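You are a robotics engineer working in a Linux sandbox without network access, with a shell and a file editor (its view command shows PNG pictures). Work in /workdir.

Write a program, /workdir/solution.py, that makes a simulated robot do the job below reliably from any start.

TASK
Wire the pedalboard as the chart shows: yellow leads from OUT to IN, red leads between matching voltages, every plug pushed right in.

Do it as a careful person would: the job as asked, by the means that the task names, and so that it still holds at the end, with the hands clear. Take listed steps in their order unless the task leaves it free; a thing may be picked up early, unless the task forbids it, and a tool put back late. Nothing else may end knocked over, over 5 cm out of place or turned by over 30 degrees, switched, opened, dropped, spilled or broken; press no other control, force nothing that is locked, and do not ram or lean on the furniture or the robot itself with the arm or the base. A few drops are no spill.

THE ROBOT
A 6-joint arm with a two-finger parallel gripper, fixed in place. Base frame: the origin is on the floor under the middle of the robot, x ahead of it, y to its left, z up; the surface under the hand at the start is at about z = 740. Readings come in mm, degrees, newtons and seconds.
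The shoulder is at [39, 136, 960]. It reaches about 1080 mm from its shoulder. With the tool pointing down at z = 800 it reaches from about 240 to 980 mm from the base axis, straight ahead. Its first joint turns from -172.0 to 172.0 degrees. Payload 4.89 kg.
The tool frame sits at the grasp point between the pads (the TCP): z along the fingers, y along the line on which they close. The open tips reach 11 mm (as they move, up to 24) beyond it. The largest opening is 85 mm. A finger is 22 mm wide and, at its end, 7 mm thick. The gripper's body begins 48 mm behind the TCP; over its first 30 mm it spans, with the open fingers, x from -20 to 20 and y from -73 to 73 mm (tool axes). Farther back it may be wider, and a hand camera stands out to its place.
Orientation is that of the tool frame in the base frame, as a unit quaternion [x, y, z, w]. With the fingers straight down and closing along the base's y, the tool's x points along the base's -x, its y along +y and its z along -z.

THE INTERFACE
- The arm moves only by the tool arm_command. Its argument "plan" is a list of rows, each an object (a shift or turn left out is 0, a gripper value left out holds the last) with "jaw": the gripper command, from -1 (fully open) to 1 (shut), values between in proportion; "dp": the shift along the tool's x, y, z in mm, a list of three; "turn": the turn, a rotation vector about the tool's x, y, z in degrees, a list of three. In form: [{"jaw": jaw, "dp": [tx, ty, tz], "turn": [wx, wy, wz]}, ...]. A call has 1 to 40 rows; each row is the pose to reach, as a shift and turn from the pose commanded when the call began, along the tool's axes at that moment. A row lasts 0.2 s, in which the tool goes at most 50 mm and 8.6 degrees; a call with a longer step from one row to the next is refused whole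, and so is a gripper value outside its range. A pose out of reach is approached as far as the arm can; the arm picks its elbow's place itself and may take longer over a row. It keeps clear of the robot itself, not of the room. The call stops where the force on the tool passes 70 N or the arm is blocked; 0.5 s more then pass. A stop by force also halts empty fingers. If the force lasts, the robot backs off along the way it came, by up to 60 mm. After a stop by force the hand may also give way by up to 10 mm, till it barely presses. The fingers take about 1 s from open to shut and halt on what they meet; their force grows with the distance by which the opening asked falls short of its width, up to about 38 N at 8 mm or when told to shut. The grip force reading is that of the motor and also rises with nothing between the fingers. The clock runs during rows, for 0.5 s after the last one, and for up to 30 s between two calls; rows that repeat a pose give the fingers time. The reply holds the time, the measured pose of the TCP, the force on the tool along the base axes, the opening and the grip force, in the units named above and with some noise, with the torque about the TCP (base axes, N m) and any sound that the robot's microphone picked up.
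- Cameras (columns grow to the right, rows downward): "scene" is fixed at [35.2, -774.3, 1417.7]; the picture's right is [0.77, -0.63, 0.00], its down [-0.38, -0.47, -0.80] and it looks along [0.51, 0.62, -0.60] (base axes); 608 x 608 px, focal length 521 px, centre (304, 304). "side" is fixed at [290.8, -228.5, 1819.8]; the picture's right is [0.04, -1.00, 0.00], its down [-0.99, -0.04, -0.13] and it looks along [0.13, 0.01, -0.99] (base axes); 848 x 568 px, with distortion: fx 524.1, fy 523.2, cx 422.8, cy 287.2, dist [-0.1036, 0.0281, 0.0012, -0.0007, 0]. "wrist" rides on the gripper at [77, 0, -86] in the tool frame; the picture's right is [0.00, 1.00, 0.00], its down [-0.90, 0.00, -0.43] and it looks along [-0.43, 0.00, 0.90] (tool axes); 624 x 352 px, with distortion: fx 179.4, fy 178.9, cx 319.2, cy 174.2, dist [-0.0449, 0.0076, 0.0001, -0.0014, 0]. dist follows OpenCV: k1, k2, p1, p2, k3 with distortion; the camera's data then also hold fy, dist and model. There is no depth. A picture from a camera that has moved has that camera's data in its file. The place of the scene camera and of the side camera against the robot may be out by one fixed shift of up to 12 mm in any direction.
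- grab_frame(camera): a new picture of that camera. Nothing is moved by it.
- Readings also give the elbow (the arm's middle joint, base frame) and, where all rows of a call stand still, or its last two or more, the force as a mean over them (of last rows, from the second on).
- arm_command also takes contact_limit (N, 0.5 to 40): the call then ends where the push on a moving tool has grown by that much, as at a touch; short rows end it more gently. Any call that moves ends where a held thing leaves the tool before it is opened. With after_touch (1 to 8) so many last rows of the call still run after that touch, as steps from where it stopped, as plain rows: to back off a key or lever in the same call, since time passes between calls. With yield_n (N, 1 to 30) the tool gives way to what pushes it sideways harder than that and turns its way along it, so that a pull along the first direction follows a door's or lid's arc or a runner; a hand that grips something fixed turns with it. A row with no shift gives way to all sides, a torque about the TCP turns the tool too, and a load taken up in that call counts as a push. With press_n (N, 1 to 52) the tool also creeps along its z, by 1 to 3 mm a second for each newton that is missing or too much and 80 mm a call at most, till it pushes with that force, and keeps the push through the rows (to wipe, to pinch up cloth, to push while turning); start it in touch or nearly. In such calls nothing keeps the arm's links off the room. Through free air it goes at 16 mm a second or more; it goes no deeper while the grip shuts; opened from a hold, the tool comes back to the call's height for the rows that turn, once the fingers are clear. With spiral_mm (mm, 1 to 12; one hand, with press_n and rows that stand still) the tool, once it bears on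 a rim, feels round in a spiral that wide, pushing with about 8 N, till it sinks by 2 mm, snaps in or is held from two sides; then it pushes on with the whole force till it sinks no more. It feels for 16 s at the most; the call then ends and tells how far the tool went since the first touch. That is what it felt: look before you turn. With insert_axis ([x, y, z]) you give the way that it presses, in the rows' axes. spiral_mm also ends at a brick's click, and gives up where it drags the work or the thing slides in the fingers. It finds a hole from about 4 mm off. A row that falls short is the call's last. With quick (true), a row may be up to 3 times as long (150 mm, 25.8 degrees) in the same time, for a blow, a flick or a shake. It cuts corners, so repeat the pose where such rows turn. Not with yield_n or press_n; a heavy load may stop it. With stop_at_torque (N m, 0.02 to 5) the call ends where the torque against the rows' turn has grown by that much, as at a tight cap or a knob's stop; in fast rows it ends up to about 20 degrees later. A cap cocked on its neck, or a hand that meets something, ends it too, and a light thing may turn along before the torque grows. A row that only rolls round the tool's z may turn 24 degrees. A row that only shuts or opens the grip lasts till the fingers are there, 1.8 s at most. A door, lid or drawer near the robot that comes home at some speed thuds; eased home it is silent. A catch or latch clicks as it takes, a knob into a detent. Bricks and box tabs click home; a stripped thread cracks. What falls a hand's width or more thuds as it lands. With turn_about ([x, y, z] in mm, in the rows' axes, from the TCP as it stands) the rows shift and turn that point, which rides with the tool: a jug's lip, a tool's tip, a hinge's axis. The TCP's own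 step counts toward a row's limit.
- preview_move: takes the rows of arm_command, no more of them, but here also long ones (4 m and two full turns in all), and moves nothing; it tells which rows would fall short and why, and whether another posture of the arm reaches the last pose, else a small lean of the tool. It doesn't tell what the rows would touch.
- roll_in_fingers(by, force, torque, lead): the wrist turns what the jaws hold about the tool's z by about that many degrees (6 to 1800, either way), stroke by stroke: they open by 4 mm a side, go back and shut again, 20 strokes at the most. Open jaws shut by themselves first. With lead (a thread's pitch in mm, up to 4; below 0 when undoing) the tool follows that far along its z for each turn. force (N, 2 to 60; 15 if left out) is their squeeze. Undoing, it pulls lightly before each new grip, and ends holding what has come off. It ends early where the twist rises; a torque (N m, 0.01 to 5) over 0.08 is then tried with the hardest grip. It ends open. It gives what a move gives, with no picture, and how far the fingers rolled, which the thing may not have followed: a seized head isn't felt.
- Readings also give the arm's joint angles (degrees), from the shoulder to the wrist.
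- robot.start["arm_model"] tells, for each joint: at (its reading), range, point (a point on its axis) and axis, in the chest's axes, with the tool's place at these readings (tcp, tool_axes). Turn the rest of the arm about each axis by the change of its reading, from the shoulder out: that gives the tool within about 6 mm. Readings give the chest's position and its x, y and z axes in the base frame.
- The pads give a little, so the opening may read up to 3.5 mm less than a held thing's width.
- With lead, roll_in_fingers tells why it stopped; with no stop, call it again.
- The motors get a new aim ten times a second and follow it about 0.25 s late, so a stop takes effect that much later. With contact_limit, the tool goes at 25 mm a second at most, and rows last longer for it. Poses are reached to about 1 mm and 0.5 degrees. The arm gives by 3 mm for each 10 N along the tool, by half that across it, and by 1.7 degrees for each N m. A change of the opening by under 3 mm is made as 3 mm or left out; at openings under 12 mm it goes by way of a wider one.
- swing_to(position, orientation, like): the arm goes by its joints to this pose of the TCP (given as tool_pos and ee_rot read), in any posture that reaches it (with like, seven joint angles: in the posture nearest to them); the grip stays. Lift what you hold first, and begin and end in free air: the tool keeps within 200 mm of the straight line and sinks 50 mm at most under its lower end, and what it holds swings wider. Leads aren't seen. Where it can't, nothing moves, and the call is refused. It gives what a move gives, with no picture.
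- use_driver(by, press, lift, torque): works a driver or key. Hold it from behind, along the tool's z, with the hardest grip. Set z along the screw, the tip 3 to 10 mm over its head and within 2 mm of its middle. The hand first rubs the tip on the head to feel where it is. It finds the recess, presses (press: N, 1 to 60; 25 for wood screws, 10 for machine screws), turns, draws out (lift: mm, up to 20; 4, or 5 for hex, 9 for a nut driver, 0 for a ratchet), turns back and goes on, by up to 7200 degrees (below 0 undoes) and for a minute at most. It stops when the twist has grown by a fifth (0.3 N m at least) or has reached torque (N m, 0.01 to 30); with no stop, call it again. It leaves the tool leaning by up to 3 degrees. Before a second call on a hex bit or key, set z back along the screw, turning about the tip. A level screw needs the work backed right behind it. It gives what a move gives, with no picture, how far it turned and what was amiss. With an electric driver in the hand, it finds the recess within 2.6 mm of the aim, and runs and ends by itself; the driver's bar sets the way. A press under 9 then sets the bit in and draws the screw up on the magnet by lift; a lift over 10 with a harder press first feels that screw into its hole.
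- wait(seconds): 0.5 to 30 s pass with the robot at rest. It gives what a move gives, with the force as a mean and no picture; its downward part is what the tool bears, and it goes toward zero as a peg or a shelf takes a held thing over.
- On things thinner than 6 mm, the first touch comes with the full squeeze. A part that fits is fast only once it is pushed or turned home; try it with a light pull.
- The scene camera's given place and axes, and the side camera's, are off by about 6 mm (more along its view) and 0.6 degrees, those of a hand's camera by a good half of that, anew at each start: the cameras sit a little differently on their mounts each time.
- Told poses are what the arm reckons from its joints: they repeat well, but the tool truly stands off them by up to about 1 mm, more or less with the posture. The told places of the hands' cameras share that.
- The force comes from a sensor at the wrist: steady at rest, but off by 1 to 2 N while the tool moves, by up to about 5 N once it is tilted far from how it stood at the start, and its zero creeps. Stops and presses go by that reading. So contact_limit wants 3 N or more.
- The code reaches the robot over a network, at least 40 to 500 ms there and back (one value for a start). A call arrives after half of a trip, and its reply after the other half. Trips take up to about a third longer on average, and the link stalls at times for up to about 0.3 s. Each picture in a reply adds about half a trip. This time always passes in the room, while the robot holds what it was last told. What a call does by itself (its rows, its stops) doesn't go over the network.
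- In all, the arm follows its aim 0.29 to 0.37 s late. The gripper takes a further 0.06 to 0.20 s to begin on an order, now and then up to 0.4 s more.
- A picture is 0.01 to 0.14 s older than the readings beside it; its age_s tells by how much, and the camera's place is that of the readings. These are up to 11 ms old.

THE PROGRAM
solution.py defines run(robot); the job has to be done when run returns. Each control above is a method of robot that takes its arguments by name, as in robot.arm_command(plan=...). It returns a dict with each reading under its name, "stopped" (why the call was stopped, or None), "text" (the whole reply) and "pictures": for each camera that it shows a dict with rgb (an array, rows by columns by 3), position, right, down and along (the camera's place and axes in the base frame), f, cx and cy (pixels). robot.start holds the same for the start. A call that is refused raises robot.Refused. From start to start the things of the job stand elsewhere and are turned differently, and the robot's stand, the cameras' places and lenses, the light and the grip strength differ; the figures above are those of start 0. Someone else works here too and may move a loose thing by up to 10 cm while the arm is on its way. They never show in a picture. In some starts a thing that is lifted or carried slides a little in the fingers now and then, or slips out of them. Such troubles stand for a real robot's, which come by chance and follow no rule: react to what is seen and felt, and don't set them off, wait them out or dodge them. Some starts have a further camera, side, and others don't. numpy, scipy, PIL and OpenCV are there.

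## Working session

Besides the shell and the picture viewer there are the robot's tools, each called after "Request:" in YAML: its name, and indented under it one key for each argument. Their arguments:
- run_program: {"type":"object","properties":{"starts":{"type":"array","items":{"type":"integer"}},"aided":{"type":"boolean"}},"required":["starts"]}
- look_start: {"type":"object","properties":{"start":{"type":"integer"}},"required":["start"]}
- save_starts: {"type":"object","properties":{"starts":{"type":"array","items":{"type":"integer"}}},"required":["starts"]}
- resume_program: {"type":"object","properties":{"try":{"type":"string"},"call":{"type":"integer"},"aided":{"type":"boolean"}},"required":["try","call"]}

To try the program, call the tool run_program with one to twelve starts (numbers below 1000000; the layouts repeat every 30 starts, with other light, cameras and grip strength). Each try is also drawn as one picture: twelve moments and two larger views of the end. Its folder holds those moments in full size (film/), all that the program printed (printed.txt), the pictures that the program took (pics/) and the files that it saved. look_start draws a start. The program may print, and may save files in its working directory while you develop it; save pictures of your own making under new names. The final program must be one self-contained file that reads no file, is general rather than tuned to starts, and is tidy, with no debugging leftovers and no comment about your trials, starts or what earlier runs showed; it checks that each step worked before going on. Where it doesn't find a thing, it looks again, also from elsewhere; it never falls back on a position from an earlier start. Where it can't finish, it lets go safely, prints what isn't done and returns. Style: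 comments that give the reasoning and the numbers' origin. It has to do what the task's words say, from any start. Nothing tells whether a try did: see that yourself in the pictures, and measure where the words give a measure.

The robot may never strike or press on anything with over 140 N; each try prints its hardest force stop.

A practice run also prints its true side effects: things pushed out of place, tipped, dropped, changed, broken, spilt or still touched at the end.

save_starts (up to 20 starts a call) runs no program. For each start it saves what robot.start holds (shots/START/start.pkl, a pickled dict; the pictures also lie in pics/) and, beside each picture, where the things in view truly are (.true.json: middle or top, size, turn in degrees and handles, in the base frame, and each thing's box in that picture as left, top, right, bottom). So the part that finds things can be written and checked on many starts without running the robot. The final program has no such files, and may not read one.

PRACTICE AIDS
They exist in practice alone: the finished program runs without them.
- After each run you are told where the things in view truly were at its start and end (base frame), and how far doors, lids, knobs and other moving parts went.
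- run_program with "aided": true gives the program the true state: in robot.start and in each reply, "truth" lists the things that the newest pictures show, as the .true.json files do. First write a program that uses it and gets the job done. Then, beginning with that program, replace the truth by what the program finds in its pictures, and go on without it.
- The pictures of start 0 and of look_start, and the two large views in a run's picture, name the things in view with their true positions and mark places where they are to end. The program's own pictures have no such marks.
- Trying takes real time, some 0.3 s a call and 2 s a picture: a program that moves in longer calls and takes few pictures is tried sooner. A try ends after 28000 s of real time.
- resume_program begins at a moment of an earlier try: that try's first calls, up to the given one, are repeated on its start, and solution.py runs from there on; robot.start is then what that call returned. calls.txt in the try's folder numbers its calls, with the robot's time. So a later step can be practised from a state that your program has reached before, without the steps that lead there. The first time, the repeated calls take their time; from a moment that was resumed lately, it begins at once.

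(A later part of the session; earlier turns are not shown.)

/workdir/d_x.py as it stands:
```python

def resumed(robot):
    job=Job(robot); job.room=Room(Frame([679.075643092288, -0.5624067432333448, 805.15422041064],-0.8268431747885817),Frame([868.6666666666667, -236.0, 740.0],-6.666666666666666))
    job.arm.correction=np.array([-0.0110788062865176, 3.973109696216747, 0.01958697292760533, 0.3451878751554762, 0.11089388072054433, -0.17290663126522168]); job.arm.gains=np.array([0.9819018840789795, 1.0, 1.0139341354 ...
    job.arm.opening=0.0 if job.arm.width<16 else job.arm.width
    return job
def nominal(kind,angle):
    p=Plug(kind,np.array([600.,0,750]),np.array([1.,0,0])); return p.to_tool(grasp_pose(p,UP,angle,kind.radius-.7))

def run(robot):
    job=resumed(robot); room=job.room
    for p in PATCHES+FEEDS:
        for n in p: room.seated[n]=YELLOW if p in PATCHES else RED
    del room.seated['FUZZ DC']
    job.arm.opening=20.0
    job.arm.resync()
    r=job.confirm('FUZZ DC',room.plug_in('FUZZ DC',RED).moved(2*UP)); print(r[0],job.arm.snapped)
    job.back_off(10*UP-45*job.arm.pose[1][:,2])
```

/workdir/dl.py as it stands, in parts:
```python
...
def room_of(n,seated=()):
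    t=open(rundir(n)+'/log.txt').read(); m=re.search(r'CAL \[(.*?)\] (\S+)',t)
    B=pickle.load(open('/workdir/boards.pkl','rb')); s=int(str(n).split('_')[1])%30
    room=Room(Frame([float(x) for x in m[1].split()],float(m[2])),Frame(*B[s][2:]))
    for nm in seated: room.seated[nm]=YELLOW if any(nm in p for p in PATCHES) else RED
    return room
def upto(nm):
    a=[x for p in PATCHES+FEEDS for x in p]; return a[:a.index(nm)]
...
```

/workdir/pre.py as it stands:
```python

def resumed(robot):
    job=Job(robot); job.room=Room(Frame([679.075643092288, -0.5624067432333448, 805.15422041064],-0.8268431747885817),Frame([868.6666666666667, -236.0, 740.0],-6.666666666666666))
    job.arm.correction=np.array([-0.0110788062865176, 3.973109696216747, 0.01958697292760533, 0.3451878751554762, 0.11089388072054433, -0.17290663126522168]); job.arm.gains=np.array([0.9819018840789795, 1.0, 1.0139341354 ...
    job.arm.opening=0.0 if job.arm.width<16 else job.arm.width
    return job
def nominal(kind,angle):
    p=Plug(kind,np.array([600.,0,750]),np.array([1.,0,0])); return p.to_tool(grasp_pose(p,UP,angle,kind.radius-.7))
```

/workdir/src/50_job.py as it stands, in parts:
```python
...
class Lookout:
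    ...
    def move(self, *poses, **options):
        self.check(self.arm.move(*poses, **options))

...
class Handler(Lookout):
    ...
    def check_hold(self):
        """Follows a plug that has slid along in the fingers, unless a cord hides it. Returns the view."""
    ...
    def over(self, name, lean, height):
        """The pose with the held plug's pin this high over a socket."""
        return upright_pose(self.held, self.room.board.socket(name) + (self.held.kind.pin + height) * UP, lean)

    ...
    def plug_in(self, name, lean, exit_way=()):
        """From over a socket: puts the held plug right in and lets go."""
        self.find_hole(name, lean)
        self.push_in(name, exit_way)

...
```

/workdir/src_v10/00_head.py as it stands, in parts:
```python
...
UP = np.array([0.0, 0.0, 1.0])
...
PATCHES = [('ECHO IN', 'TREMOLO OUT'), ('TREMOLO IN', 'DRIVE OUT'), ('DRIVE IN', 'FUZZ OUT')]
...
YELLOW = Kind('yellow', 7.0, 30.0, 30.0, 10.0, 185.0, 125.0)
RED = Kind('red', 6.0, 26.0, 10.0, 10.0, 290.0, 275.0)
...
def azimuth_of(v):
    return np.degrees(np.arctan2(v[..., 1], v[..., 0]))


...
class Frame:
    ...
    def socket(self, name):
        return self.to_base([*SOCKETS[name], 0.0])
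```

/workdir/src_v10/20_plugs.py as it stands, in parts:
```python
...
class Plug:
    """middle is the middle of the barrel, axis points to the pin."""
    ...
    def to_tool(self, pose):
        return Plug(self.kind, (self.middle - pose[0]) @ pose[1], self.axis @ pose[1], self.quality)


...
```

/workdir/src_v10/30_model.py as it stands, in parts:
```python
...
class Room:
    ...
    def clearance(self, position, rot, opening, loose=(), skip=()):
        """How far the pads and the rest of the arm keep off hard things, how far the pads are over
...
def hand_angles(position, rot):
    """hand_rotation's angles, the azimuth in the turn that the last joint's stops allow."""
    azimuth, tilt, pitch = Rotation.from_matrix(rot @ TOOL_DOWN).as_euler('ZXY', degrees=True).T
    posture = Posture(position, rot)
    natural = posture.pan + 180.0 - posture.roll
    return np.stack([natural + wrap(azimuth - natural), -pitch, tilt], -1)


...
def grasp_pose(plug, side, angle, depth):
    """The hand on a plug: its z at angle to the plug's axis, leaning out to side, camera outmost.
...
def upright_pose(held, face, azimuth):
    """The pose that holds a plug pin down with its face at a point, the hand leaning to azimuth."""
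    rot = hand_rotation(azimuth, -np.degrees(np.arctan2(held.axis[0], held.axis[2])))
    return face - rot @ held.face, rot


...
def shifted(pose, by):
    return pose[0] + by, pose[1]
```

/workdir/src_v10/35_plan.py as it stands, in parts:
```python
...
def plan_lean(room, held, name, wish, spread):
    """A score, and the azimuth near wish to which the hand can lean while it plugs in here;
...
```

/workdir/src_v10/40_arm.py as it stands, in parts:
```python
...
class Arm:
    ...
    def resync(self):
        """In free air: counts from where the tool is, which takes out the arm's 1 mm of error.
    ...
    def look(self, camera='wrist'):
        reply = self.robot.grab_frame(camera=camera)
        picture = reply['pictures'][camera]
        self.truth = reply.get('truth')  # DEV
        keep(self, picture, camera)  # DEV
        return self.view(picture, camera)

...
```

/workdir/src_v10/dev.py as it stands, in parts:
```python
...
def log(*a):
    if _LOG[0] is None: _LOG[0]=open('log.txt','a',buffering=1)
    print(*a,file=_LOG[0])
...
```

```bash
cd /workdir && cat src/40_arm.py src/dev.py; sed -n 1,70p src/10_board.py; cat dl.py ed.py build.sh
```

```text
# ---------------------------------------------------------------------------------------------
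# The robot.
# ---------------------------------------------------------------------------------------------
class Setback(Exception):
    """A step didn't work; whoever catches this looks again and makes a new plan."""


class Caught(Exception):
    """The hand is caught in a cord, and could get free only by tearing at it."""


class Arm:
    """Absolute poses on top of the robot's relative rows. pose is the one last commanded."""

    def __init__(self, robot):
        self.robot = robot
        self.reading = robot.start
        self.pose = self.measured
        self.opening = OPEN
        self.astray = False         # whether the robot's commanded pose may be off ours
        self.tare = np.zeros(3)     # the force reading with nothing touched
        self.snapped = False        # whether a plug was heard to snap home since this was reset
        self.correction, self.gains = np.zeros(6), 1.0      # of the hand camera

    @property
    def measured(self):
        return (np.array(self.reading['tool_pos'], float),
                Rotation.from_quat(self.reading['ee_rot']).as_matrix())

    @property
    def force(self):
        return np.array(self.reading.get('mean force', self.reading['ft_force']), float)

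    @property
    def load(self):
        return self.force - self.tare

    @property
    def width(self):
        return self.reading['gripper_width']

    def rows(self, positions, rots):
        position, rot = self.pose
        turns = Rotation.from_matrix(rot.T @ rots).as_rotvec(degrees=True)
        return [{'dp': shift.tolist(), 'turn': turn.tolist(), 'jaw': 1.0 - 2.0 * self.opening / OPEN}
                for shift, turn in zip((positions - position) @ rot, turns)]

    def command(self, positions, rots, **options):
        """One call. True if it ran through all of its rows."""
        try:
            self.reading = self.robot.arm_command(plan=self.rows(positions, rots), **options)
        except self.robot.Refused as refusal:
            raise Setback(f'a move was refused ({refusal})') from None
        self.snapped |= any(line.startswith('heard') and 'snap' in line
                            for line in self.reading['text'].splitlines())
        whole = not self.reading['stopped'] and 'out of reach' not in self.reading['text']
        self.pose = positions[-1], rots[-1]
        if not whole or 'press_n' in options:
            self.pose, self.astray = self.measured, True
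        trace(self, len(positions), options)  # DEV
        return whole

    def resync(self):
        """In free air: counts from where the tool is, which takes out the arm's 1 mm of error.

        After a stop our commanded pose may be off the robot's, turn and all.
        """
        if self.astray:
            self.shift(np.zeros(3), settle=2)
            log('RESYNC', (self.measured[0] - self.pose[0]).round(1))  # DEV
        self.pose = self.measured if self.astray else (self.measured[0], self.pose[1])
        self.astray = False

    def follow(self, positions, rots, **options):
        """Any number of rows. True if the arm got through them without a stop."""
        while len(positions):
            # A call takes 40 rows, and a row's turn is ambiguous from half a turn on.
            turned = Rotation.from_matrix(self.pose[1].T @ rots[:40]).magnitude() > np.radians(170)
            count = np.argmax(turned) if turned.any() else 40
            if not self.command(positions[:count], rots[:count], **options):
                return False
            positions, rots = positions[count:], rots[count:]
        return True

    def move(self, *poses, step=45.0, turn=8.0, settle=0, **options):
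        """Straight legs through the poses, and settle more rows at the last."""
        return self.follow(*interpolate([self.pose, *poses, *[poses[-1]] * settle], step, turn), **options)

    def shift(self, by, **options):
        return self.move((self.pose[0] + by, self.pose[1]), **options)

    def grip(self, opening):
        self.opening = opening
        self.shift(np.zeros(3), settle=1)

    def look(self, camera='wrist'):
        reply = self.robot.grab_frame(camera=camera)
        picture = reply['pictures'][camera]
        self.truth = reply.get('truth')  # DEV
        keep(self, picture, camera)  # DEV
        return self.view(picture, camera)

    def view(self, picture, camera):
        if camera != 'wrist':
            return View(picture)
        return View(picture, (self.measured, self.width), self.correction, self.gains)


import pickle as _pk, time as _tm
_KEPT=[0]; _T=[_tm.time(),_tm.process_time()]
_LOG=[None]
def log(*a):
    if _LOG[0] is None: _LOG[0]=open('log.txt','a',buffering=1)
    print(*a,file=_LOG[0])
_STD=('time','tool_pos','ee_rot','ft_force','torque','gripper_width','gripper_force','joint angles','elbow','chest position','chest axes',"joints allow a turn about the tool's z of",'mean force')
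def trace(arm,n,options):
    L=arm.reading; extra=[l[:150] for l in L['text'].split('\n') if l.split(':')[0] not in _STD+('stops so far',)]
    o={k:(np.round(v,2).tolist() if not isinstance(v,bool) else v) for k,v in options.items() if k!='insert_axis'}
    now=[_tm.time(),_tm.process_time()]
    log('   t%.0f (%.1f/%.1f) %dr'%(L['time'],now[0]-_T[0],now[1]-_T[1],n),o or '','p',L['tool_pos'],'F',arm.force.round(1).tolist(),'w',L['gripper_width'],'e%.1f/%.2f'%(np.linalg.norm(arm.measured[0]-arm.pose[0]),np.degrees(Rotation.from_matrix(arm.measured[1].T@arm.pose[1]).magnitude())),extra or '')
    _T[:]=now
def keep(arm,picture,camera):
    _KEPT[0]+=1
    d={k:v for k,v in picture.items() if k!='rgb'}
    d['jpg']=cv2.imencode('.png',picture['rgb'])[1]
    d.update(camera=camera,correction=arm.correction,gains=arm.gains,tool=arm.measured,width=arm.width,time=arm.reading['time'],truth=getattr(arm,'truth',None))
    _pk.dump(d,open('k%03d.pkl'%_KEPT[0],'wb')); log('   k%03d'%_KEPT[0],camera)

def show(room,p):
    m=room.board.to_local(p.middle); a=p.axis@room.board.rot
    return '(%.0f %.0f %.1f az%.0f el%.0f q%.2f)'%(*m,np.degrees(np.arctan2(-a[0],a[1]))%360,np.degrees(np.arcsin(a[2])),p.quality)

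def _true(job,p):
    T=[t for t in (getattr(job.arm,'truth',None) or []) if t['name'].startswith(p.kind.colour) and t['name'].endswith('plug')]
    c=p.middle+p.axis*(10 if p.kind is YELLOW else 0)
    T=[t for t in T if np.linalg.norm(t['centre']-c)<25]
    return (min(T,key=lambda t:np.linalg.norm(t['centre']-c)),c) if T else (None,c)
def in_hand(job):
    t,c=_true(job,job.held.to_base(job.arm.measured)); r=job.arm.measured[1]
    return '' if t is None else 'true: out %.1f up %.1f tilt %d'%((t['centre']-c)@unit(r[:,0]*(1,1,0)),(t['centre']-c)[2],t['tilt'])
def true_miss(job,p):
    t,c=_true(job,p)
    return '' if t is None else 'err %s at %s tilt %d'%(((c-t['centre'])@job.room.board.rot).round(1),job.room.board.to_local(t['centre']).round(),t['tilt'])
# ---------------------------------------------------------------------------------------------
# Pictures, and finding the board and the chart in them.
# ---------------------------------------------------------------------------------------------
class View:
    """A picture with its camera. correction: a shift and a turn of the camera in its own axes.

    hand is the tool's pose and the fingers' opening, if the camera rides on it.
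    """

    def __init__(self, picture, hand=None, correction=np.zeros(6), gains=1.0):
        self.rgb = np.asarray(picture['rgb'], np.float32)
        self.hand, self.gains = hand, gains
        self.focal = np.array([picture['f'], picture.get('fy', picture['f'])])
        self.centre = np.array([picture['cx'], picture['cy']])
        self.dist = picture.get('dist', np.zeros(5))
        self.told_position = np.array(picture['position'], float)
        told = np.stack([picture['right'], picture['down'], picture['along']], 1)
        self.told_rot = Rotation.from_matrix(told).as_matrix()
        self.cache = {}
        self.correct(correction)

    def correct(self, correction):
        self.position = self.told_position + self.told_rot @ correction[:3]
        self.rot = self.told_rot @ Rotation.from_rotvec(correction[3:], degrees=True).as_matrix()

    def project(self, points):
        """Pixels of points in the base frame; far outside the picture if they are behind it."""
        local = (np.asarray(points) - self.position) @ self.rot
        depth = np.maximum(local[..., 2], 1.0)
        x, y = local[..., 0] / depth, local[..., 1] / depth
        k1, k2, p1, p2, k3 = self.dist
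        r2 = np.minimum(x * x + y * y, 6.0)
        gain = 1 + r2 * (k1 + r2 * (k2 + r2 * k3))
        xd = x * gain + 2 * p1 * x * y + p2 * (r2 + 2 * x * x)
        yd = y * gain + p1 * (r2 + 2 * y * y) + 2 * p2 * x * y
        return np.stack([xd, yd], -1) * self.focal + self.centre

    def shows(self, pixels):
        """Which pixels are in the picture, and not behind the fingers or the palm."""
        col, row = pixels[..., 0], pixels[..., 1]
        height, width = self.rgb.shape[:2]
        inside = (col > 1) & (col < width - 2) & (row > 1) & (row < height - 2)
        if self.hand is not None:
            (position, rot), opening = self.hand
            corners = [(PAD, side * opening / 2, tip_reach(opening)) for side in (-1, 1)]
            left, right = self.project(position + corners @ rot.T)
            down = row - min(left[1], right[1]) + 4
            aside = np.abs(col - (left[0] + right[0]) / 2) - (right[0] - left[0]) / 2
            # Each finger widens from its tip, faster from its knuckle on; then comes the palm.
            finger = 14 + (0.3 + opening / 400) * down + 2.2 * np.maximum(down - 40 + opening / 12, 0)
            inside &= (down < 0) | (aside > finger) | (aside < 0) & (down < 85)
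        return inside


def sample(image, pixels):
    """Bilinear values of an image at pixels given in an array of any shape."""
    flat = np.clip(pixels.reshape(-1, 2), -9, 9999).astype(np.float32)
    count, width = len(flat), min(max(len(flat), 1), 4096)      # remap wants sides under 32767
    flat = np.pad(flat, ((0, -count % width), (0, 0))).reshape(-1, width, 2)
    values = cv2.remap(image, flat, None, cv2.INTER_LINEAR, borderMode=cv2.BORDER_REPLICATE)
    return values.reshape((-1,) + image.shape[2:])[:count].reshape(pixels.shape[:-1] + image.shape[2:])


def tints(rgb):
    """Two opponent colours and a little of the brightness: hardly changed by light or glare."""
    r, g, b = np.moveaxis(np.asarray(rgb, np.float32), -1, 0)
    total = r + g + b + 60
    return np.stack([(r - g) / total, (g - b) / total, 0.15 * np.log(total)], -1)


import glob,pickle,sys
exec(''.join(open(f).read() for f in sorted(glob.glob('/workdir/src/[0-9]*.py'))))
def log(*a): print(*a)
def rundir(n):
    n=str(n).split('_'); return glob.glob('/workdir/runs/%03d_start%s'%(int(n[0]),n[1] if len(n)>1 else '*'))[0]
def kept(n,k,corr=None):
    d=pickle.load(open(rundir(n)+'/k%03d.pkl'%k,'rb')); d['rgb']=cv2.imdecode(d['jpg'],1)
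    w=d['camera']=='wrist'
    v=View(d,(d['tool'],d['width']) if w else None,(d['correction'] if corr is None else corr) if w else np.zeros(6),d.get('gains',1.0) if w else 1.0); v.d=d; return v
def save(ims,cols,name='a',sc=1):
    ims=[cv2.resize(np.clip(i,0,255).astype(np.uint8),None,fx=sc,fy=sc,interpolation=cv2.INTER_CUBIC if sc>=1 else cv2.INTER_AREA) for i in ims]
    while len(ims)%cols: ims.append(ims[0]*0)
    out=np.vstack([np.hstack(ims[i:i+cols]) for i in range(0,len(ims),cols)])
    cv2.imwrite(f'/workdir/v/{name}.jpg',out[...,::-1] if out.ndim==3 else out,[1,90]); print(out.shape)
def show(room,p):
    m=room.board.to_local(p.middle); a=p.axis@room.board.rot
    return '(%.0f %.0f %.1f az%.0f el%.0f q%.2f)'%(*m,np.degrees(np.arctan2(-a[0],a[1]))%360,np.degrees(np.arcsin(a[2])),p.quality)
import re
def room_of(n,seated=()):
    t=open(rundir(n)+'/log.txt').read(); m=re.search(r'CAL \[(.*?)\] (\S+)',t)
    B=pickle.load(open('/workdir/boards.pkl','rb')); s=int(str(n).split('_')[1])%30
    room=Room(Frame([float(x) for x in m[1].split()],float(m[2])),Frame(*B[s][2:]))
    for nm in seated: room.seated[nm]=YELLOW if any(nm in p for p in PATCHES) else RED
    return room
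def upto(nm):
    a=[x for p in PATCHES+FEEDS for x in p]; return a[:a.index(nm)]
def plug_at(room,kind,u,v,z,az,el=0):
    return Plug(kind,room.board.to_base([u,v,z]),heading(room.board.facing+az)*np.cos(np.radians(el))+np.sin(np.radians(el))*UP)
def why(room,start,goal,opening=24.,load=None):
    for nm,p in (('start',start),('goal',goal)):
        po=Posture(*p); print(' ',nm,room.board.to_local(p[0]).round(),p[0].round(),hand_angles(*p).round(),'span %.0f roll %.0f pan %.0f'%(po.span,po.roll,po.pan),np.round(room.clearance(*p,opening),0))
    r=plan_route(room,start,goal,opening,load); print('  route',r and len(r))
def job_at(room,pose,opening=24.):
    class A: pass
    j=Job.__new__(Job); j.room=room; j.arm=A(); j.arm.opening=opening; j.arm.pose=pose; j.arm.resync=lambda:None; j.arm.look=lambda:None; j.held=None; j.loose=[]; j.scans=[]
    j.move=lambda *a,**k:None
    j.slow=0
    def follow(p,r,**o):
        j.slow+=len(p)*bool(o); j.arm.pose=(p[-1],r[-1]); return True
    j.arm.follow=follow; j.arm.width=13.; j.put=None
    return j
true_miss=lambda *a:''
def sub(f,a,b,n=1):
    f='src/'+f; s=open(f).read(); assert s.count(a)>=1,(f,a); open(f,'w').write(s.replace(a,b,n))
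def between(f,a,b,new):
    f='src/'+f; s=open(f).read(); i=s.index(a); j=s.index(b,i) if b else len(s); open(f,'w').write(s[:i]+new+s[j:])
H,B,P,M,L,A,J='00_head.py','10_board.py','20_plugs.py','30_model.py','35_plan.py','40_arm.py','50_job.py'
#!/bin/bash
# build.sh [driver]  : dev build ; build.sh final : without DEV lines
cd /workdir
if [ "$1" = final ]; then cat src/[0-9]*.py | grep -v '# DEV$' > solution.py
else cat src/[0-9]*.py src/dev.py $1 > solution.py; fi
python3 -m py_compile solution.py
```

```bash
cd /workdir && sed -n 250,258p src/50_job.py; cat ev.py ks.py mkres.py d_cont.py t45.py; grep -n "^STANDING\|^LAY\|^GRASP\|^PROBE" runs/038_start1232/log.txt | cut -c1-150 | tail -42
```

```text
                return plug, found[plug]
        raise Setback(f'the free end of the lead in {first} was not found')

    def others(self, plug):
        return [other for other in self.loose if apart(plug, other)]

    def refit(self, views, plug, reach):
        """The plug as all these views show it; taken to lie flat where it nearly does."""
        found = find_plugs(views, plug.kind, plug.middle + box_points([-reach] * 3, [reach] * 3, 2.0), False, 1)
# ev.py RUN_START from_pattern nth before after : event lines round the nth match
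import sys,glob,re
n=sys.argv[1].split('_'); L=open(glob.glob('runs/%03d_start%s'%(int(n[0]),n[1]))[0]+'/log.txt').read().split('\n')
idx=[i for i,l in enumerate(L) if re.search(sys.argv[2],l)][int(sys.argv[3])]
out=[]
for l in L[max(idx-int(sys.argv[4]),0):idx+int(sys.argv[5])]:
    if l.startswith('PUSH'): continue
    l=re.sub(r'\(\d+\.\d/\d+\.\d\) ','',l).replace("{'contact_limit': ",'{').replace(' wrist','').replace('the force on the tool','F').replace('the forearm leant on something, up to','leant').strip()
    if '-t' not in sys.argv and re.match(r't\d',l) and "['" not in l: continue
    if re.match(r'k\d+$',l) and out: out[-1]+=' >'+l
    else: out.append(l[:210])
print('\n'.join(out))
# ks.py RUN_START k,k,k cols scale [x0,y0,x1,y1] -> v/a.jpg
exec(open('/workdir/dl.py').read())
ims=[]
for part in sys.argv[1].split('+'):
    r,ks=part.split(':')
    for k in ks.split(','):
        im=kept(r,int(k)).rgb
        if len(sys.argv)>4:
            x0,y0,x1,y1=map(int,sys.argv[4].split(',')); im=im[y0:y1,x0:x1]
        im=np.ascontiguousarray(im); cv2.putText(im,r+':'+k,(2,12),0,0.4,(255,0,255),1); ims.append(im)
save(ims,int(sys.argv[2]),'a',float(sys.argv[3]))
# mkres.py RUN_START : prelude for resumed drivers (board, camera, chart from the run's first pictures)
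exec(open('/workdir/dl.py').read())
r=sys.argv[1]; s=int(r.split('_')[1])%30
o,f,co,cf=pickle.load(open('boards.pkl','rb'))[s]
V=[kept(r,k) for k in (1,2,3,4)]; b,corr,n,e=calibrate(V,Frame(o,f)); g=white_balance(V,b)
print(f'''
def resumed(robot):
    job=Job(robot); job.room=Room(Frame({b.origin.tolist()},{b.facing}),Frame({co.tolist()},{cf}))
    job.arm.correction=np.array({corr.tolist()}); job.arm.gains=np.array({g.tolist()},np.float32)
    job.arm.opening=0.0 if job.arm.width<16 else job.arm.width
    return job
def nominal(kind,angle):
    p=Plug(kind,np.array([600.,0,750]),np.array([1.,0,0])); return p.to_tool(grasp_pose(p,UP,angle,kind.radius-.7))
''')
def cont(robot,done,pair,tries=6):
    job=resumed(robot); room=job.room
    for p in done:
        for n in p: room.seated[n]=YELLOW if p in PATCHES else RED
    for _ in range(tries):
        try:
            job.wire(YELLOW if pair in PATCHES else RED,pair); break
        except Setback as s:
            log('SETBACK',pair,s); print(s); job.arm.look(); job.recover(pair)
    job.withdraw(); job.arm.look(); print(list(room.seated)[-2:])
exec(open('dl.py').read())
name=sys.argv[1]; ims=[]
for d in sorted(sum([glob.glob('runs/%s_start*'%r) for r in sys.argv[2].split(',')],[])):
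    r='%d_%s'%(int(d[5:8]),d.split('start')[1]); k=None; first=None; last=None; ang=None; a=None; lay=None
    for l in open(d+'/log.txt'):
        m=re.match(r'\s+k(\d+) wrist',l)
        if m: k=int(m.group(1))
        if l.startswith('GRASP'): ang=re.search(r'\[\s*(\S+?)\.? .*\] (\S+)',l).groups()
        if l.startswith('INSPECT') and first: break
        if l.startswith('STANDING '+name):
            o=float(l.split()[len(name.split())+2])
            if first is None: first=(k,o); a=ang; last=o; kl=k
            elif k-kl<=4 and d: last=o if k-kl<=1 and last<-2.2 else last; kl=k if k-kl<=1 else kl
    if first is None: continue
    v=kept(r,first[0]); room=room_of(r); c=v.project(room.board.socket(name)+12*UP).astype(int)
    im=np.pad(v.rgb,((60,60),(60,60),(0,0)))[c[1]+25:c[1]+125,c[0]:c[0]+120]
    im=cv2.resize(im,None,fx=2,fy=2,interpolation=cv2.INTER_CUBIC)[::-1,::-1].copy()
    cv2.putText(im,'%s %s/%s'%(r[3:],a[0],a[1][:2]),(2,14),0,0.5,(0,0,255),2); cv2.putText(im,'%.1f>%.1f'%(first[1],last),(2,195),0,0.5,(0,255,255),2); ims.append(im)
save(ims,7)
545:GRASP 6.8 [249.  32.  -0.] 58.0 True 
549:LAY (-395 40 -59.5 az80 el0 q1.00)
556:PROBE 0 0 2.9 [-0.1  0.3 -4.2] [-0.4  0.6  6.6]
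567:STANDING ECHO DC 0 -0.125 -0.1 1.05 
579:GRASP 18.0 [77. 54.  0.] 36.0 True 
595:PROBE 0 0 1.9 [-0.1  0.1 -3.5] [-0.7  0.6  6.6]
606:STANDING 12V 0 -2.375 0.0 1.02 
621:STANDING 12V 0 0.875 0.3 1.03 
635:GRASP 10.1 [262.  54.  -0.] 36.0 True 
639:LAY (-113 205 -59.5 az58 el0 q1.00)
646:PROBE 0 0 1.8 [-0.1  0.3 -3.5] [-0.9  0.4  5.4]
657:STANDING 9V 0 0.375 -0.0 0.98 
669:GRASP 2.8 [57. 32.  0.] 58.0 True 
684:PROBE 0 0 1.6 [-0.6  0.2 -2.7] [-1.1  1.1  7.5]
695:STANDING FUZZ DC 0 -4.125 -0.5 0.89 
710:STANDING FUZZ DC 0 -1.125 -1.0 0.79 
719:STANDING ECHO IN 0 -2.375 0.3 0.49 
720:STANDING TREMOLO OUT 0 -1.375 -0.8 0.5 
721:STANDING TREMOLO IN 0 -1.375 -1.7 0.6 
722:STANDING TREMOLO DC 0 -0.875 -3.7 0.05 
723:STANDING ECHO DC 0 -0.875 0.2 0.68 
728:STANDING TREMOLO OUT 0 -2.125 -0.3 0.56 
729:STANDING DRIVE OUT 0 -2.125 0.1 0.45 
730:STANDING TREMOLO IN 0 -3.375 0.7 0.49 
731:STANDING FUZZ OUT 0 -1.375 0.5 0.62 
732:STANDING DRIVE IN 0 -2.125 0.1 0.49 
733:STANDING DRIVE DC 0 -1.125 -0.1 0.66 
734:STANDING TREMOLO DC 0 -1.875 1.2 0.23 
743:STANDING TREMOLO OUT 0 -3.375 2.0 0.48 
761:STANDING ECHO IN 0 -5.375 -0.3 0.1 
762:STANDING TREMOLO OUT 0 -3.875 2.2 0.27 
763:STANDING 12V 0 -1.125 0.7 0.68 
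772:STANDING FUZZ OUT 0 -1.125 1.4 0.52 
773:STANDING DRIVE IN 0 -4.375 1.1 0.0 
778:STANDING TREMOLO IN 0 -2.875 0.2 0.69 
779:STANDING DRIVE IN 0 -3.125 0.3 0.48 
780:STANDING DRIVE DC 0 -1.125 3.3 0.5 
781:STANDING TREMOLO DC 0 -5.375 0.5 0.62 
786:STANDING FUZZ OUT 0 -2.625 0.1 0.45 
787:STANDING DRIVE IN 0 -2.125 -0.4 0.51 
788:STANDING DRIVE DC 0 -1.125 -0.2 0.78 
789:STANDING FUZZ DC 0 -1.125 0.9 0.08 
```

```bash
cd /workdir && python3 ev.py 38_1232 '^STANDING TREMOLO DC' 0 32 40 -t; python3 t45.py 'TREMOLO DC' 035,038
```

```text
k071
FIT 2 (-248 214 -59.9 az56 el1 q1.02)
t630 17r  p [943.1, 89.2, 812.3] F [-0.5, 0.4, 1.4] w 24.4 e0.5/0.09 >k072
FIT 3 (-247 215 -60.0 az56 el1 q1.03)
GRASP -1.5 [57. 32.  0.] 58.0 True
t632 2r  p [944.1, 88.7, 781.5] F [-0.2, 0.7, 2.3] w 24.4 e0.7/0.09
t634 5r {8.0} p [943.7, 88.9, 766.5] F [0.0, 0.5, 2.4] w 24.4 e0.4/0.09
t636 2r  p [943.7, 88.8, 766.9] F [0.1, 0.2, 2.6] w 12.0 e0.2/0.09
t639 4r {7.0} p [936.6, 75.9, 826.6] F [0.3, 0.5, 0.8] w 12.0 e0.5/0.09
t653 17r {7.0} p [821.1, -124.2, 1059.9] F [0.2, 0.3, 0.3] w 12.0 e0.7/0.18
t657 14r {7.0} p [821.0, -124.5, 1059.8] F [-1.1, 0.3, -0.1] w 12.0 e0.9/0.40
t661 5r {7.0} p [840.2, -108.3, 980.2] F [1.2, -0.8, 0.8] w 12.0 e0.6/0.27
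t669 9r {7.0} p [664.1, -101.0, 949.4] F [1.4, -2.0, 1.7] w 12.0 e1.2/0.19
t674 5r {7.0} p [663.2, -101.1, 849.7] F [0.9, -2.1, 1.7] w 12.0 e0.3/0.19
t678 4r {7.0} p [723.8, -98.5, 843.5] F [0.9, -2.3, 1.3] w 12.0 e1.0/0.19
t679 3r  p [723.7, -98.4, 843.4] F [0.9, -2.5, 1.1] w 12.0 e1.0/0.19 >k073
HOLD 1.625
t681 3r  p [723.0, -98.6, 839.8] F [1.1, -0.2, 4.6] w 12.0 e0.9/0.21
t683 2r  p [722.8, -98.6, 838.3] F [2.6, -0.1, 7.9] w 12.0 e2.9/0.47
PROBE 0 0 1.5 [ 0.1  0.4 -3. ] [1.7 2.4 6.8]
t684 3r  p [722.8, -98.5, 836.6] F [-0.9, -0.6, 14.2] w 12.0 e6.0/0.63
t686 3r  p [722.5, -98.1, 835.6] F [0.6, -1.6, 17.5] w 12.0 e7.7/1.16
t687 2r  p [723.0, -98.3, 835.8] F [1.7, -1.8, 6.9] w 12.0 e2.2/0.35 >k074
HOLD -0.125
t690 2r  p [722.8, -98.8, 835.7] F [1.0, -4.0, 2.0] w 19.2 e2.2/0.35
t691 3r  p [728.8, -100.1, 859.3] F [1.0, -2.1, 1.4] w 19.6 e2.3/0.25 >k075
STANDING TREMOLO DC 0 -4.375 0.0 0.91
t695 10r  p [743.4, -104.3, 862.9] F [-0.3, -0.9, 0.5] w 19.6 e2.0/0.23
t696 2r  p [743.4, -104.2, 862.9] F [0.2, -0.8, 0.9] w 7.6 e2.0/0.23
PRESS 7.6 0.0
t698 3r  p [744.0, -104.4, 862.8] F [-1.2, 0.0, 8.7] w 7.6 e2.0/0.29
t700 3r  p [744.3, -104.4, 862.8] F [-1.6, 0.2, 16.2] w 7.6 e6.0/0.48
t701 3r  p [744.2, -104.3, 861.1] F [-0.4, -0.4, 20.8] w 7.6 e8.3/0.70
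t702 3r  p [744.0, -104.0, 860.4] F [-1.4, -0.2, 27.6] w 7.6 e11.6/0.92
t704 3r  p [743.8, -104.1, 860.3] F [-2.8, 0.3, 35.5] w 7.6 e15.5/1.03
t706 3r  p [743.9, -104.2, 860.1] F [-3.7, 0.6, 42.6] w 7.6 e19.3/1.27
t707 3r  p [742.6, -104.3, 859.3] F [-5.8, 0.7, 49.1] w 8.0 e22.5/1.27 ['heard: snap']
t709 2r  p [742.8, -103.8, 860.4] F [-2.0, -1.0, 18.0] w 8.0 e6.8/0.37
FELT 3.0
t711 2r  p [741.9, -103.3, 860.5] F [0.2, -0.8, 0.8] w 19.6 e7.0/0.37
t714 9r  p [728.7, -100.3, 859.6] F [1.6, -2.4, 1.3] w 19.6 e1.9/0.24 >k076
STANDING TREMOLO DC 0 -2.375 0.1 0.98
t717 3r {7.0} p [692.1, -90.3, 892.9] F [1.7, -2.4, 1.3] w 19.6 e2.6/0.24
t722 2r {12.0} p [691.7, -91.0, 975.7] F [1.5, -2.2, 1.4] w 23.7 e0.8/0.24
t723 1r  p [691.7, -91.0, 975.7] F [1.5, -2.3, 1.2] w 23.7 e0.8/0.24
t727 4r {12.0} p [743.7, -52.8, 975.5] F [1.3, -2.2, 0.6] w 23.7 e1.3/0.31
t731 16r  p [885.3, 54.6, 882.9] F [-0.6, 0.5, 0.8] w 23.7 e0.7/0.26 >k077
SCAN red -268 167 ['(-284 129 -59.5 az247 el0 q1.02)', '(-268 167 -59.5 az246 el0 q1.02)']
t734 6r  p [675.0, 119.1, 883.1] F [-0.1, 0.4, 0.8] w 23.7 e0.6/0.19 >k078
SCAN red -340 -40 ['(-285 128 -59.5 az246 el0 q1.04)', '(-242 -205 -59.5 az58 el0 q0.68)']
t737 5r  p [845.5, 124.9, 881.7] F [-0.2, 0.2, 1.1] w 23.7 e1.1/0.20 >k079
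SCAN red -340 130 ['(-268 166 -59.5 az246 el0 q1.01)', '(-285 128 -59.5 az247 el0 q0.99)']
t742 14r  p [853.4, 137.7, 822.1] F [1.3, -2.4, 1.3] w 23.7 e0.9/0.16 >k080
FIT 2 (-284 129 -60.4 az247 el-0 q1.03)
(800, 1680, 3)
```

View /workdir/v/a.jpg

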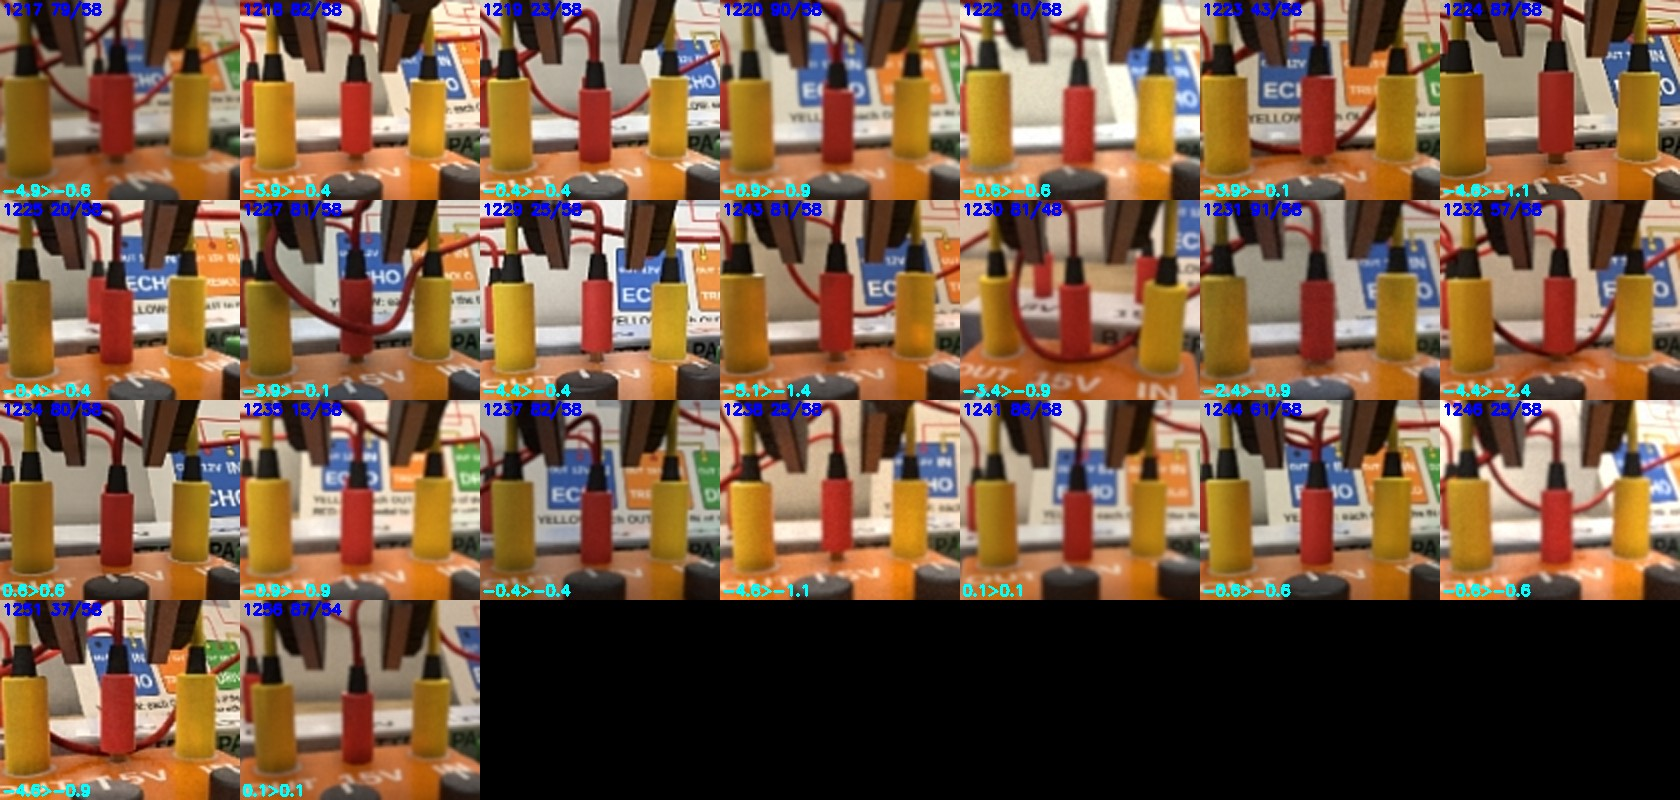

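```bash
cd /workdir && grep -n "^STANDING FUZZ DC" -B1 runs/038_start1235/log.txt | head -8; python3 ks.py 38_1232:73,74,75,76 2 3 200,90,440,250
```

```text
692-   k105 wrist
693:STANDING FUZZ DC 0 -3.625 -1.0 0.73 
--
711-   k106 wrist
712:STANDING FUZZ DC 0 -2.125 0.0 0.69 
--
745-STANDING DRIVE DC 0 -0.875 -0.7 0.76 
746:STANDING FUZZ DC 0 -1.875 1.9 0.1 
(960, 1440, 3)
```

View /workdir/v/a.jpg

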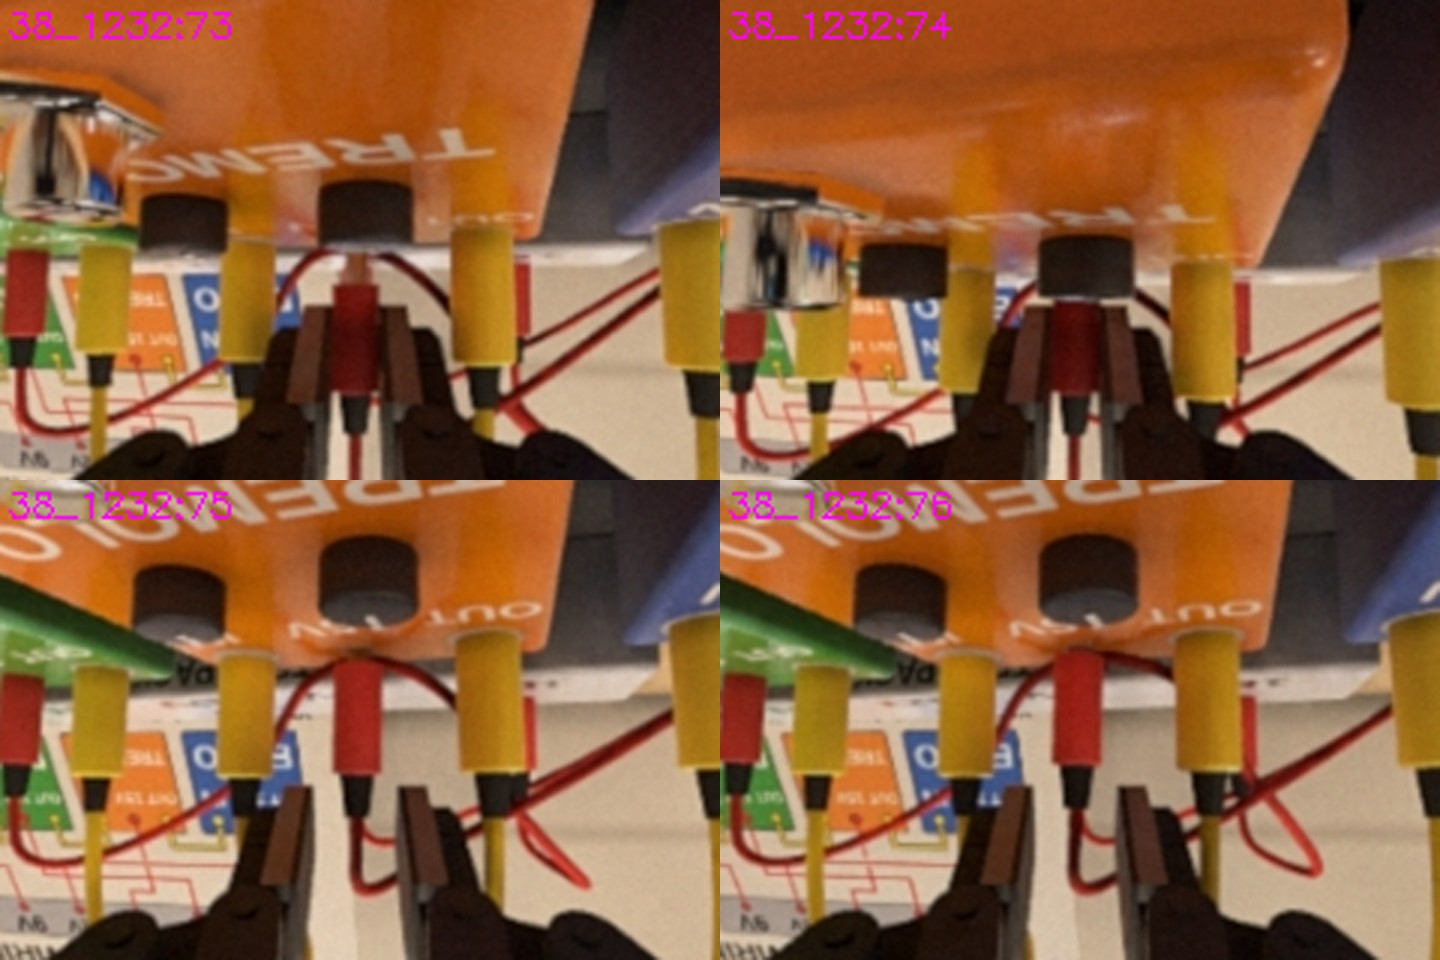

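```bash
cd /workdir && cat > t46.py <<'E'
import glob,re,sys
for d in sorted(sum([glob.glob('runs/%s_start*'%r) for r in sys.argv[1].split(',')],[])):
    L=open(d+'/log.txt').read().split('\n'); out=[]; cur=[]; press=False; rd=[]
    for i,l in enumerate(L):
        if l.startswith('INSPECT'): break
        if l.startswith('PROBE'): cur=[]; press=False
        if l.startswith('PRESS'): press=True; cur=[]
        m=re.match(r'PUSH (\S+) \[\s*\S+\s+\S+\s+(\S+?)\s*\] (\w+)',l)
        if m: cur.append((float(m[1]),float(m[2]),m[3]=='True'))
        m=re.match(r'STANDING (\d+V|\w+ DC) 0 (\S+)',l)
        if m and cur and any(c[2] for c in cur):
            k=[c[2] for c in cur].index(True)
            prev=cur[k-1] if k else (0,0,0)
            out.append('%s:%s%d-%d(%.1f)'%(m[1][:3],'P' if press else 'g',prev[1],cur[k][1],-float(m[2]))); cur=[]
    print(d[5:8],d.split('start')[1],' '.join(out))
E
python3 t46.py 035,038
```

```text
035 1217 18V:P16-16(0.4) DRI:P17-17(1.4) 15V:g0-8(1.1) TRE:P16-16(0.6) ECH:g13-13(0.4) 12V:P33-39(-0.6) 9V:g12-12(0.4) FUZ:g14-12(0.1)
035 1218 18V:P15-15(1.9) DRI:g12-12(0.1) 15V:P16-15(2.1) TRE:P10-12(0.4) ECH:P16-19(0.1) 12V:P15-17(1.6) 9V:g11-12(-0.1) FUZ:P15-16(0.6)
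035 1219 18V:P9-15(2.1) DRI:g12-12(0.1) 15V:P16-18(1.1) TRE:g12-13(0.4) ECH:P17-18(1.1) 12V:P9-14(0.4) 9V:g10-12(-0.1) FUZ:P17-16(-0.1)
035 1220 18V:P17-17(-0.4) DRI:g0-6(0.1) 15V:P18-25(1.4) TRE:g0-7(0.9) ECH:P18-17(1.6) 12V:g14-14(-0.6) 9V:P11-16(1.1) FUZ:g12-12(-0.1)
035 1222 18V:g10-13(0.1) DRI:P18-20(0.9) 15V:P23-24(0.1) TRE:g10-12(0.6) ECH:P15-17(1.1) 12V:g11-14(0.4) 9V:g10-14(0.6) FUZ:P24-24(1.1)
035 1223 18V:g12-10(-0.4) DRI:P17-18(0.4) 15V:P16-18(-0.6) TRE:P16-17(0.1) ECH:P16-18(0.9) 12V:g9-15(-0.4) 9V:g13-10(0.1) FUZ:g12-12(-0.6)
035 1224 18V:P17-21(0.1) DRI:P24-25(1.1) 15V:g0-7(0.1) TRE:P17-20(1.1) ECH:P31-33(2.1) 12V:P16-18(-0.4) 9V:g10-11(-0.4) FUZ:P16-17(0.6)
035 1225 18V:g13-12(0.1) DRI:g0-6(0.6) 15V:g0-6(0.4) TRE:g0-7(0.4) ECH:g12-10(0.9) 12V:P16-15(0.4) 9V:g14-13(0.6)
035 1227 18V:g0-10(0.1) DRI:P17-20(1.1) 15V:g12-11(0.9) TRE:P18-19(0.1) ECH:g13-12(0.6) 12V:g14-14(0.4) 9V:g14-14(0.9) FUZ:P18-16(0.1)
035 1229 18V:P22-23(1.6) DRI:g12-10(-0.1) 15V:g13-15(1.9) TRE:P22-24(0.4) ECH:P15-17(1.4) 12V:g0-7(0.4) 9V:g9-10(-0.4) FUZ:g11-12(-0.1)
035 1243 18V:P17-17(-0.9) DRI:g9-13(0.4) 15V:P16-18(-0.6) TRE:P17-17(1.4) ECH:g14-13(0.4) 12V:P16-18(-0.1) 9V:g12-11(-0.4) FUZ:P16-17(0.6)
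038 1230 18V:g14-13(0.6) DRI:g11-14(0.1) 15V:P18-16(0.9) TRE:P19-26(3.1) ECH:g14-14(0.6) 12V:g8-15(0.9) 9V:g11-12(0.4) FUZ:g10-14(0.1)
038 1231 18V:g12-12(0.4) DRI:g14-12(0.4) 15V:g9-13(-0.4) TRE:P17-25(0.9) ECH:P17-17(0.1) 12V:g10-13(-0.1) 9V:P17-15(0.9) FUZ:P17-17(0.4)
038 1232 18V:P20-23(-0.9) DRI:g8-13(0.1) 15V:g13-10(0.6) TRE:P42-48(2.4) ECH:g9-12(0.1) 12V:P14-17(-0.9) 9V:g0-6(-0.4) FUZ:P16-18(1.1)
038 1234 18V:g10-12(-0.1) DRI:P18-18(-0.1) 15V:g10-13(-0.1) TRE:g9-12(-0.6) ECH:P18-17(-0.1) 12V:P17-17(0.4) 9V:P17-17(1.1) FUZ:g11-14(-0.1)
038 1235 18V:g9-15(0.4) DRI:g10-14(0.4) 15V:P16-14(-0.1) TRE:g12-12(0.9) ECH:P9-15(0.4) 12V:g13-11(-0.4) 9V:g12-13(0.9) FUZ:P29-35(2.1)
038 1237 18V:g13-10(0.4) DRI:g9-15(0.4) 15V:P8-14(1.4) TRE:g12-12(0.4) ECH:g12-11(0.4) 12V:P17-17(0.4) 9V:P17-17(1.4) FUZ:g13-11(-0.1)
038 1238 18V:g12-12(0.9) DRI:P16-16(0.4) 15V:g0-6(0.4) TRE:P16-19(1.1) ECH:g11-10(-0.4) 12V:g12-12(0.6) 9V:P16-16(-0.1) FUZ:g14-14(0.4)
038 1241 18V:g10-12(0.9) DRI:g14-11(0.6) 15V:P15-15(1.1) TRE:g12-12(-0.1) ECH:g13-10(0.9) 12V:P15-15(0.4) 9V:g8-13(-0.1) FUZ:g13-13(0.1)
038 1244 18V:P14-16(1.4) DRI:P15-16(0.9) 15V:g14-14(-0.1) TRE:g14-14(0.6) ECH:g12-10(0.6) 12V:g13-15(0.9) 9V:P20-20(0.6) FUZ:P21-21(1.1)
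038 1246 18V:P9-15(1.6) DRI:P23-24(1.6) 15V:g14-12(1.4) TRE:g13-10(0.6) ECH:P16-15(1.6) 12V:g10-14(1.4) 9V:g10-12(0.6) FUZ:P17-17(0.6)
038 1251 18V:P17-18(1.9) DRI:g14-10(0.1) 15V:g11-12(0.1) TRE:P26-26(0.9) ECH:P19-19(0.4) 12V:P18-19(0.1) 9V:P16-17(0.9) FUZ:P18-18(0.6)
038 1256 18V:P15-17(1.9) 15V:P15-15(0.6) TRE:g11-12(-0.1) ECH:P46-50(1.1) 12V:g9-13(0.4) 9V:g10-9(-0.6) FUZ:P21-26(1.6)
```

```bash
cd /workdir && grep -n " 67[0-9]\.\| 66[0-9]\.\|: 67[0-9]" runs/038_start1232/calls.txt | head; sed -n 1,3p runs/038_start1232/calls.txt | cut -c1-200; cat > t47.py <<'E'
exec(open('dl.py').read())
room=room_of('38_1232',upto('TREMOLO DC'))
def nominal(kind,angle):
    p=Plug(kind,np.array([600.,0,750]),np.array([1.,0,0])); return p.to_tool(grasp_pose(p,UP,angle,kind.radius-.7))
for ang in (42,48,58):
    held=nominal(RED,ang)
    lean=plan_lean(room,held,'TREMOLO DC',azimuth_of(room.board.socket('TREMOLO DC')-room.board.socket('15V')),75)
    print(ang,lean,room.board.facing)
    for past in (0,8,14,20,26):
        p=upright_pose(held,room.board.socket('TREMOLO DC')+(RED.pin+2)*UP+past*room.board.v,lean.azimuth)
        print('  ',past,np.round(room.clearance(*p,12.),1))
E
python3 t47.py
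```

```text
309:309 661.1 s arm_command
310:310 669.3 s arm_command
311:311 674.2 s arm_command
312:312 677.6 s arm_command
313:313 679.1 s arm_command
314:314 679.5 s grab_frame
1 3.3 s arm_command
2 3.7 s grab_frame
3 7.2 s arm_command
42 Lean(score=np.float64(8.38971303775943), azimuth=np.float64(173.20577318601994)) 2.2
   0 [  9.6  17.9  81.9  10.5 182.8]
   8 [  8.5  13.1  81.9   2.8 175.2]
   14 [  7.6   8.8  81.9  -3.1 169.5]
   20 [  6.8   5.4  81.9  -8.9 163.9]
   26 [  6.6   3.4  81.9 -11.1 158.3]
48 Lean(score=np.float64(8.372607529340849), azimuth=np.float64(173.20577318601994)) 2.2
   0 [  9.6  18.4  81.9  12.4 192.4]
   8 [  8.5  13.   81.9   5.6 184.6]
   14 [  7.6   8.5  81.9   0.2 178.7]
   20 [  6.8   4.6  81.9  -5.8 172.9]
   26 [  6.1   1.9  81.9 -11.3 167.1]
58 Lean(score=np.float64(6.0439750174987275), azimuth=np.float64(165.70577318601994)) 2.2
   0 [  8.8  15.2  81.2  11.  202. ]
   8 [  6.5   8.9  81.2   3.9 194.1]
   14 [  4.8   3.5  81.2  -1.1 188.1]
   20 [  3.1  -1.4  81.2  -4.9 182.2]
   26 [  2.8  -4.9  81.2 -10.9 176.2]
```

```bash
cd /workdir && python3 mkres.py 38_1232 > pre.py && cat > d_body.py <<'E'
def run(robot):
    job=resumed(robot); room=job.room; arm=job.arm; name='TREMOLO DC'
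    for p in PATCHES:
        for n in p: room.seated[n]=YELLOW
    for n in ('18V','DRIVE DC','15V'): room.seated[n]=RED
    job.held=nominal(RED,58.); arm.resync(); lean=hand_angles(*arm.pose)[0]
    arm.look(); arm.look('scene')
    job.check_hold()
    low=job.over(name,lean,2.0); v=room.board.v
    job.move(shifted(low,-30*v),step=20.,settle=2); arm.look()
    job.move(low,step=10.,settle=2); arm.look()
    job.move(shifted(low,14*v),step=10.,settle=25); arm.look()
    job.move(low,step=10.,settle=2); arm.look()
    job.move(low,settle=25); arm.look()
    job.plug_in(name,lean)
    arm.look()
E
cat pre.py d_body.py > d_x.py; ./build.sh d_x.py
```

```text
(no output)
```

Request:
resume_program:
  try: "038_start1232"
  call: 311

```text
start 1232: the program ran to its end; ended at 729 s after 33 calls; force stops 0; side effects: none; picture: runs/039_start1232/film.png
truly, at the start (base frame, mm): yellow patch lead middle [574.0, -564.0, 744.0]; yellow patch plug middle [578.0, -481.0, 747.0], turned 2.0 degrees; yellow patch plug middle [618.0, -494.0, 747.0], turned 145.0 degrees; yellow patch lead middle [693.0, -537.0, 744.0]; yellow patch plug middle [663.0, -459.0, 747.0], turned 27.0 degrees; yellow patch plug middle [705.0, -454.0, 747.0], turned 170.0 degrees; yellow patch lead middle [811.0, -560.0, 744.0]; yellow patch plug middle [761.0, -494.0, 747.0], turned 42.0 degrees; yellow patch plug middle [800.0, -478.0, 747.0], turned -175.0 degrees; red power lead middle [562.0, 164.0, 742.0]; red power plug middle [529.0, 73.0, 746.0], turned 5.0 degrees; red power plug middle [571.0, 68.0, 746.0], turned 159.0 degrees; red power lead middle [676.0, 233.0, 744.0]; red power plug middle [622.0, 154.0, 746.0], turned 152.0 degrees; red power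 plug middle [656.0, 138.0, 746.0], turned 158.0 degrees; red power lead middle [721.0, 205.0, 742.0]
truly, at the end (base frame, mm): yellow patch lead middle [744.0, -51.0, 891.0]; yellow patch plug middle [742.0, -73.0, 811.0], turned -4.0 degrees; yellow patch plug middle [740.0, -28.0, 811.0], turned -8.0 degrees; yellow patch lead middle [745.0, -149.0, 885.0]; yellow patch plug middle [746.0, -179.0, 811.0], turned 11.0 degrees; yellow patch plug middle [744.0, -133.0, 812.0], turned 9.0 degrees; yellow patch lead middle [754.0, -260.0, 891.0]; yellow patch plug middle [750.0, -284.0, 811.0], turned 8.0 degrees; yellow patch plug middle [748.0, -239.0, 811.0], turned 8.0 degrees; red power lead middle [562.0, 164.0, 742.0]; red power plug middle [529.0, 73.0, 746.0], turned 5.0 degrees; red power plug middle [571.0, 68.0, 746.0], turned 159.0 degrees; red power lead middle [811.0, -71.0, 870.0]; red power plug middle [743.0, -103.0, 819.0], turned 135.0 degrees; red power plug middle [821.0, -123.0, 819.0], turned -89.0 degrees; red power lead middle [771.0, -107.0, 868.0]
```

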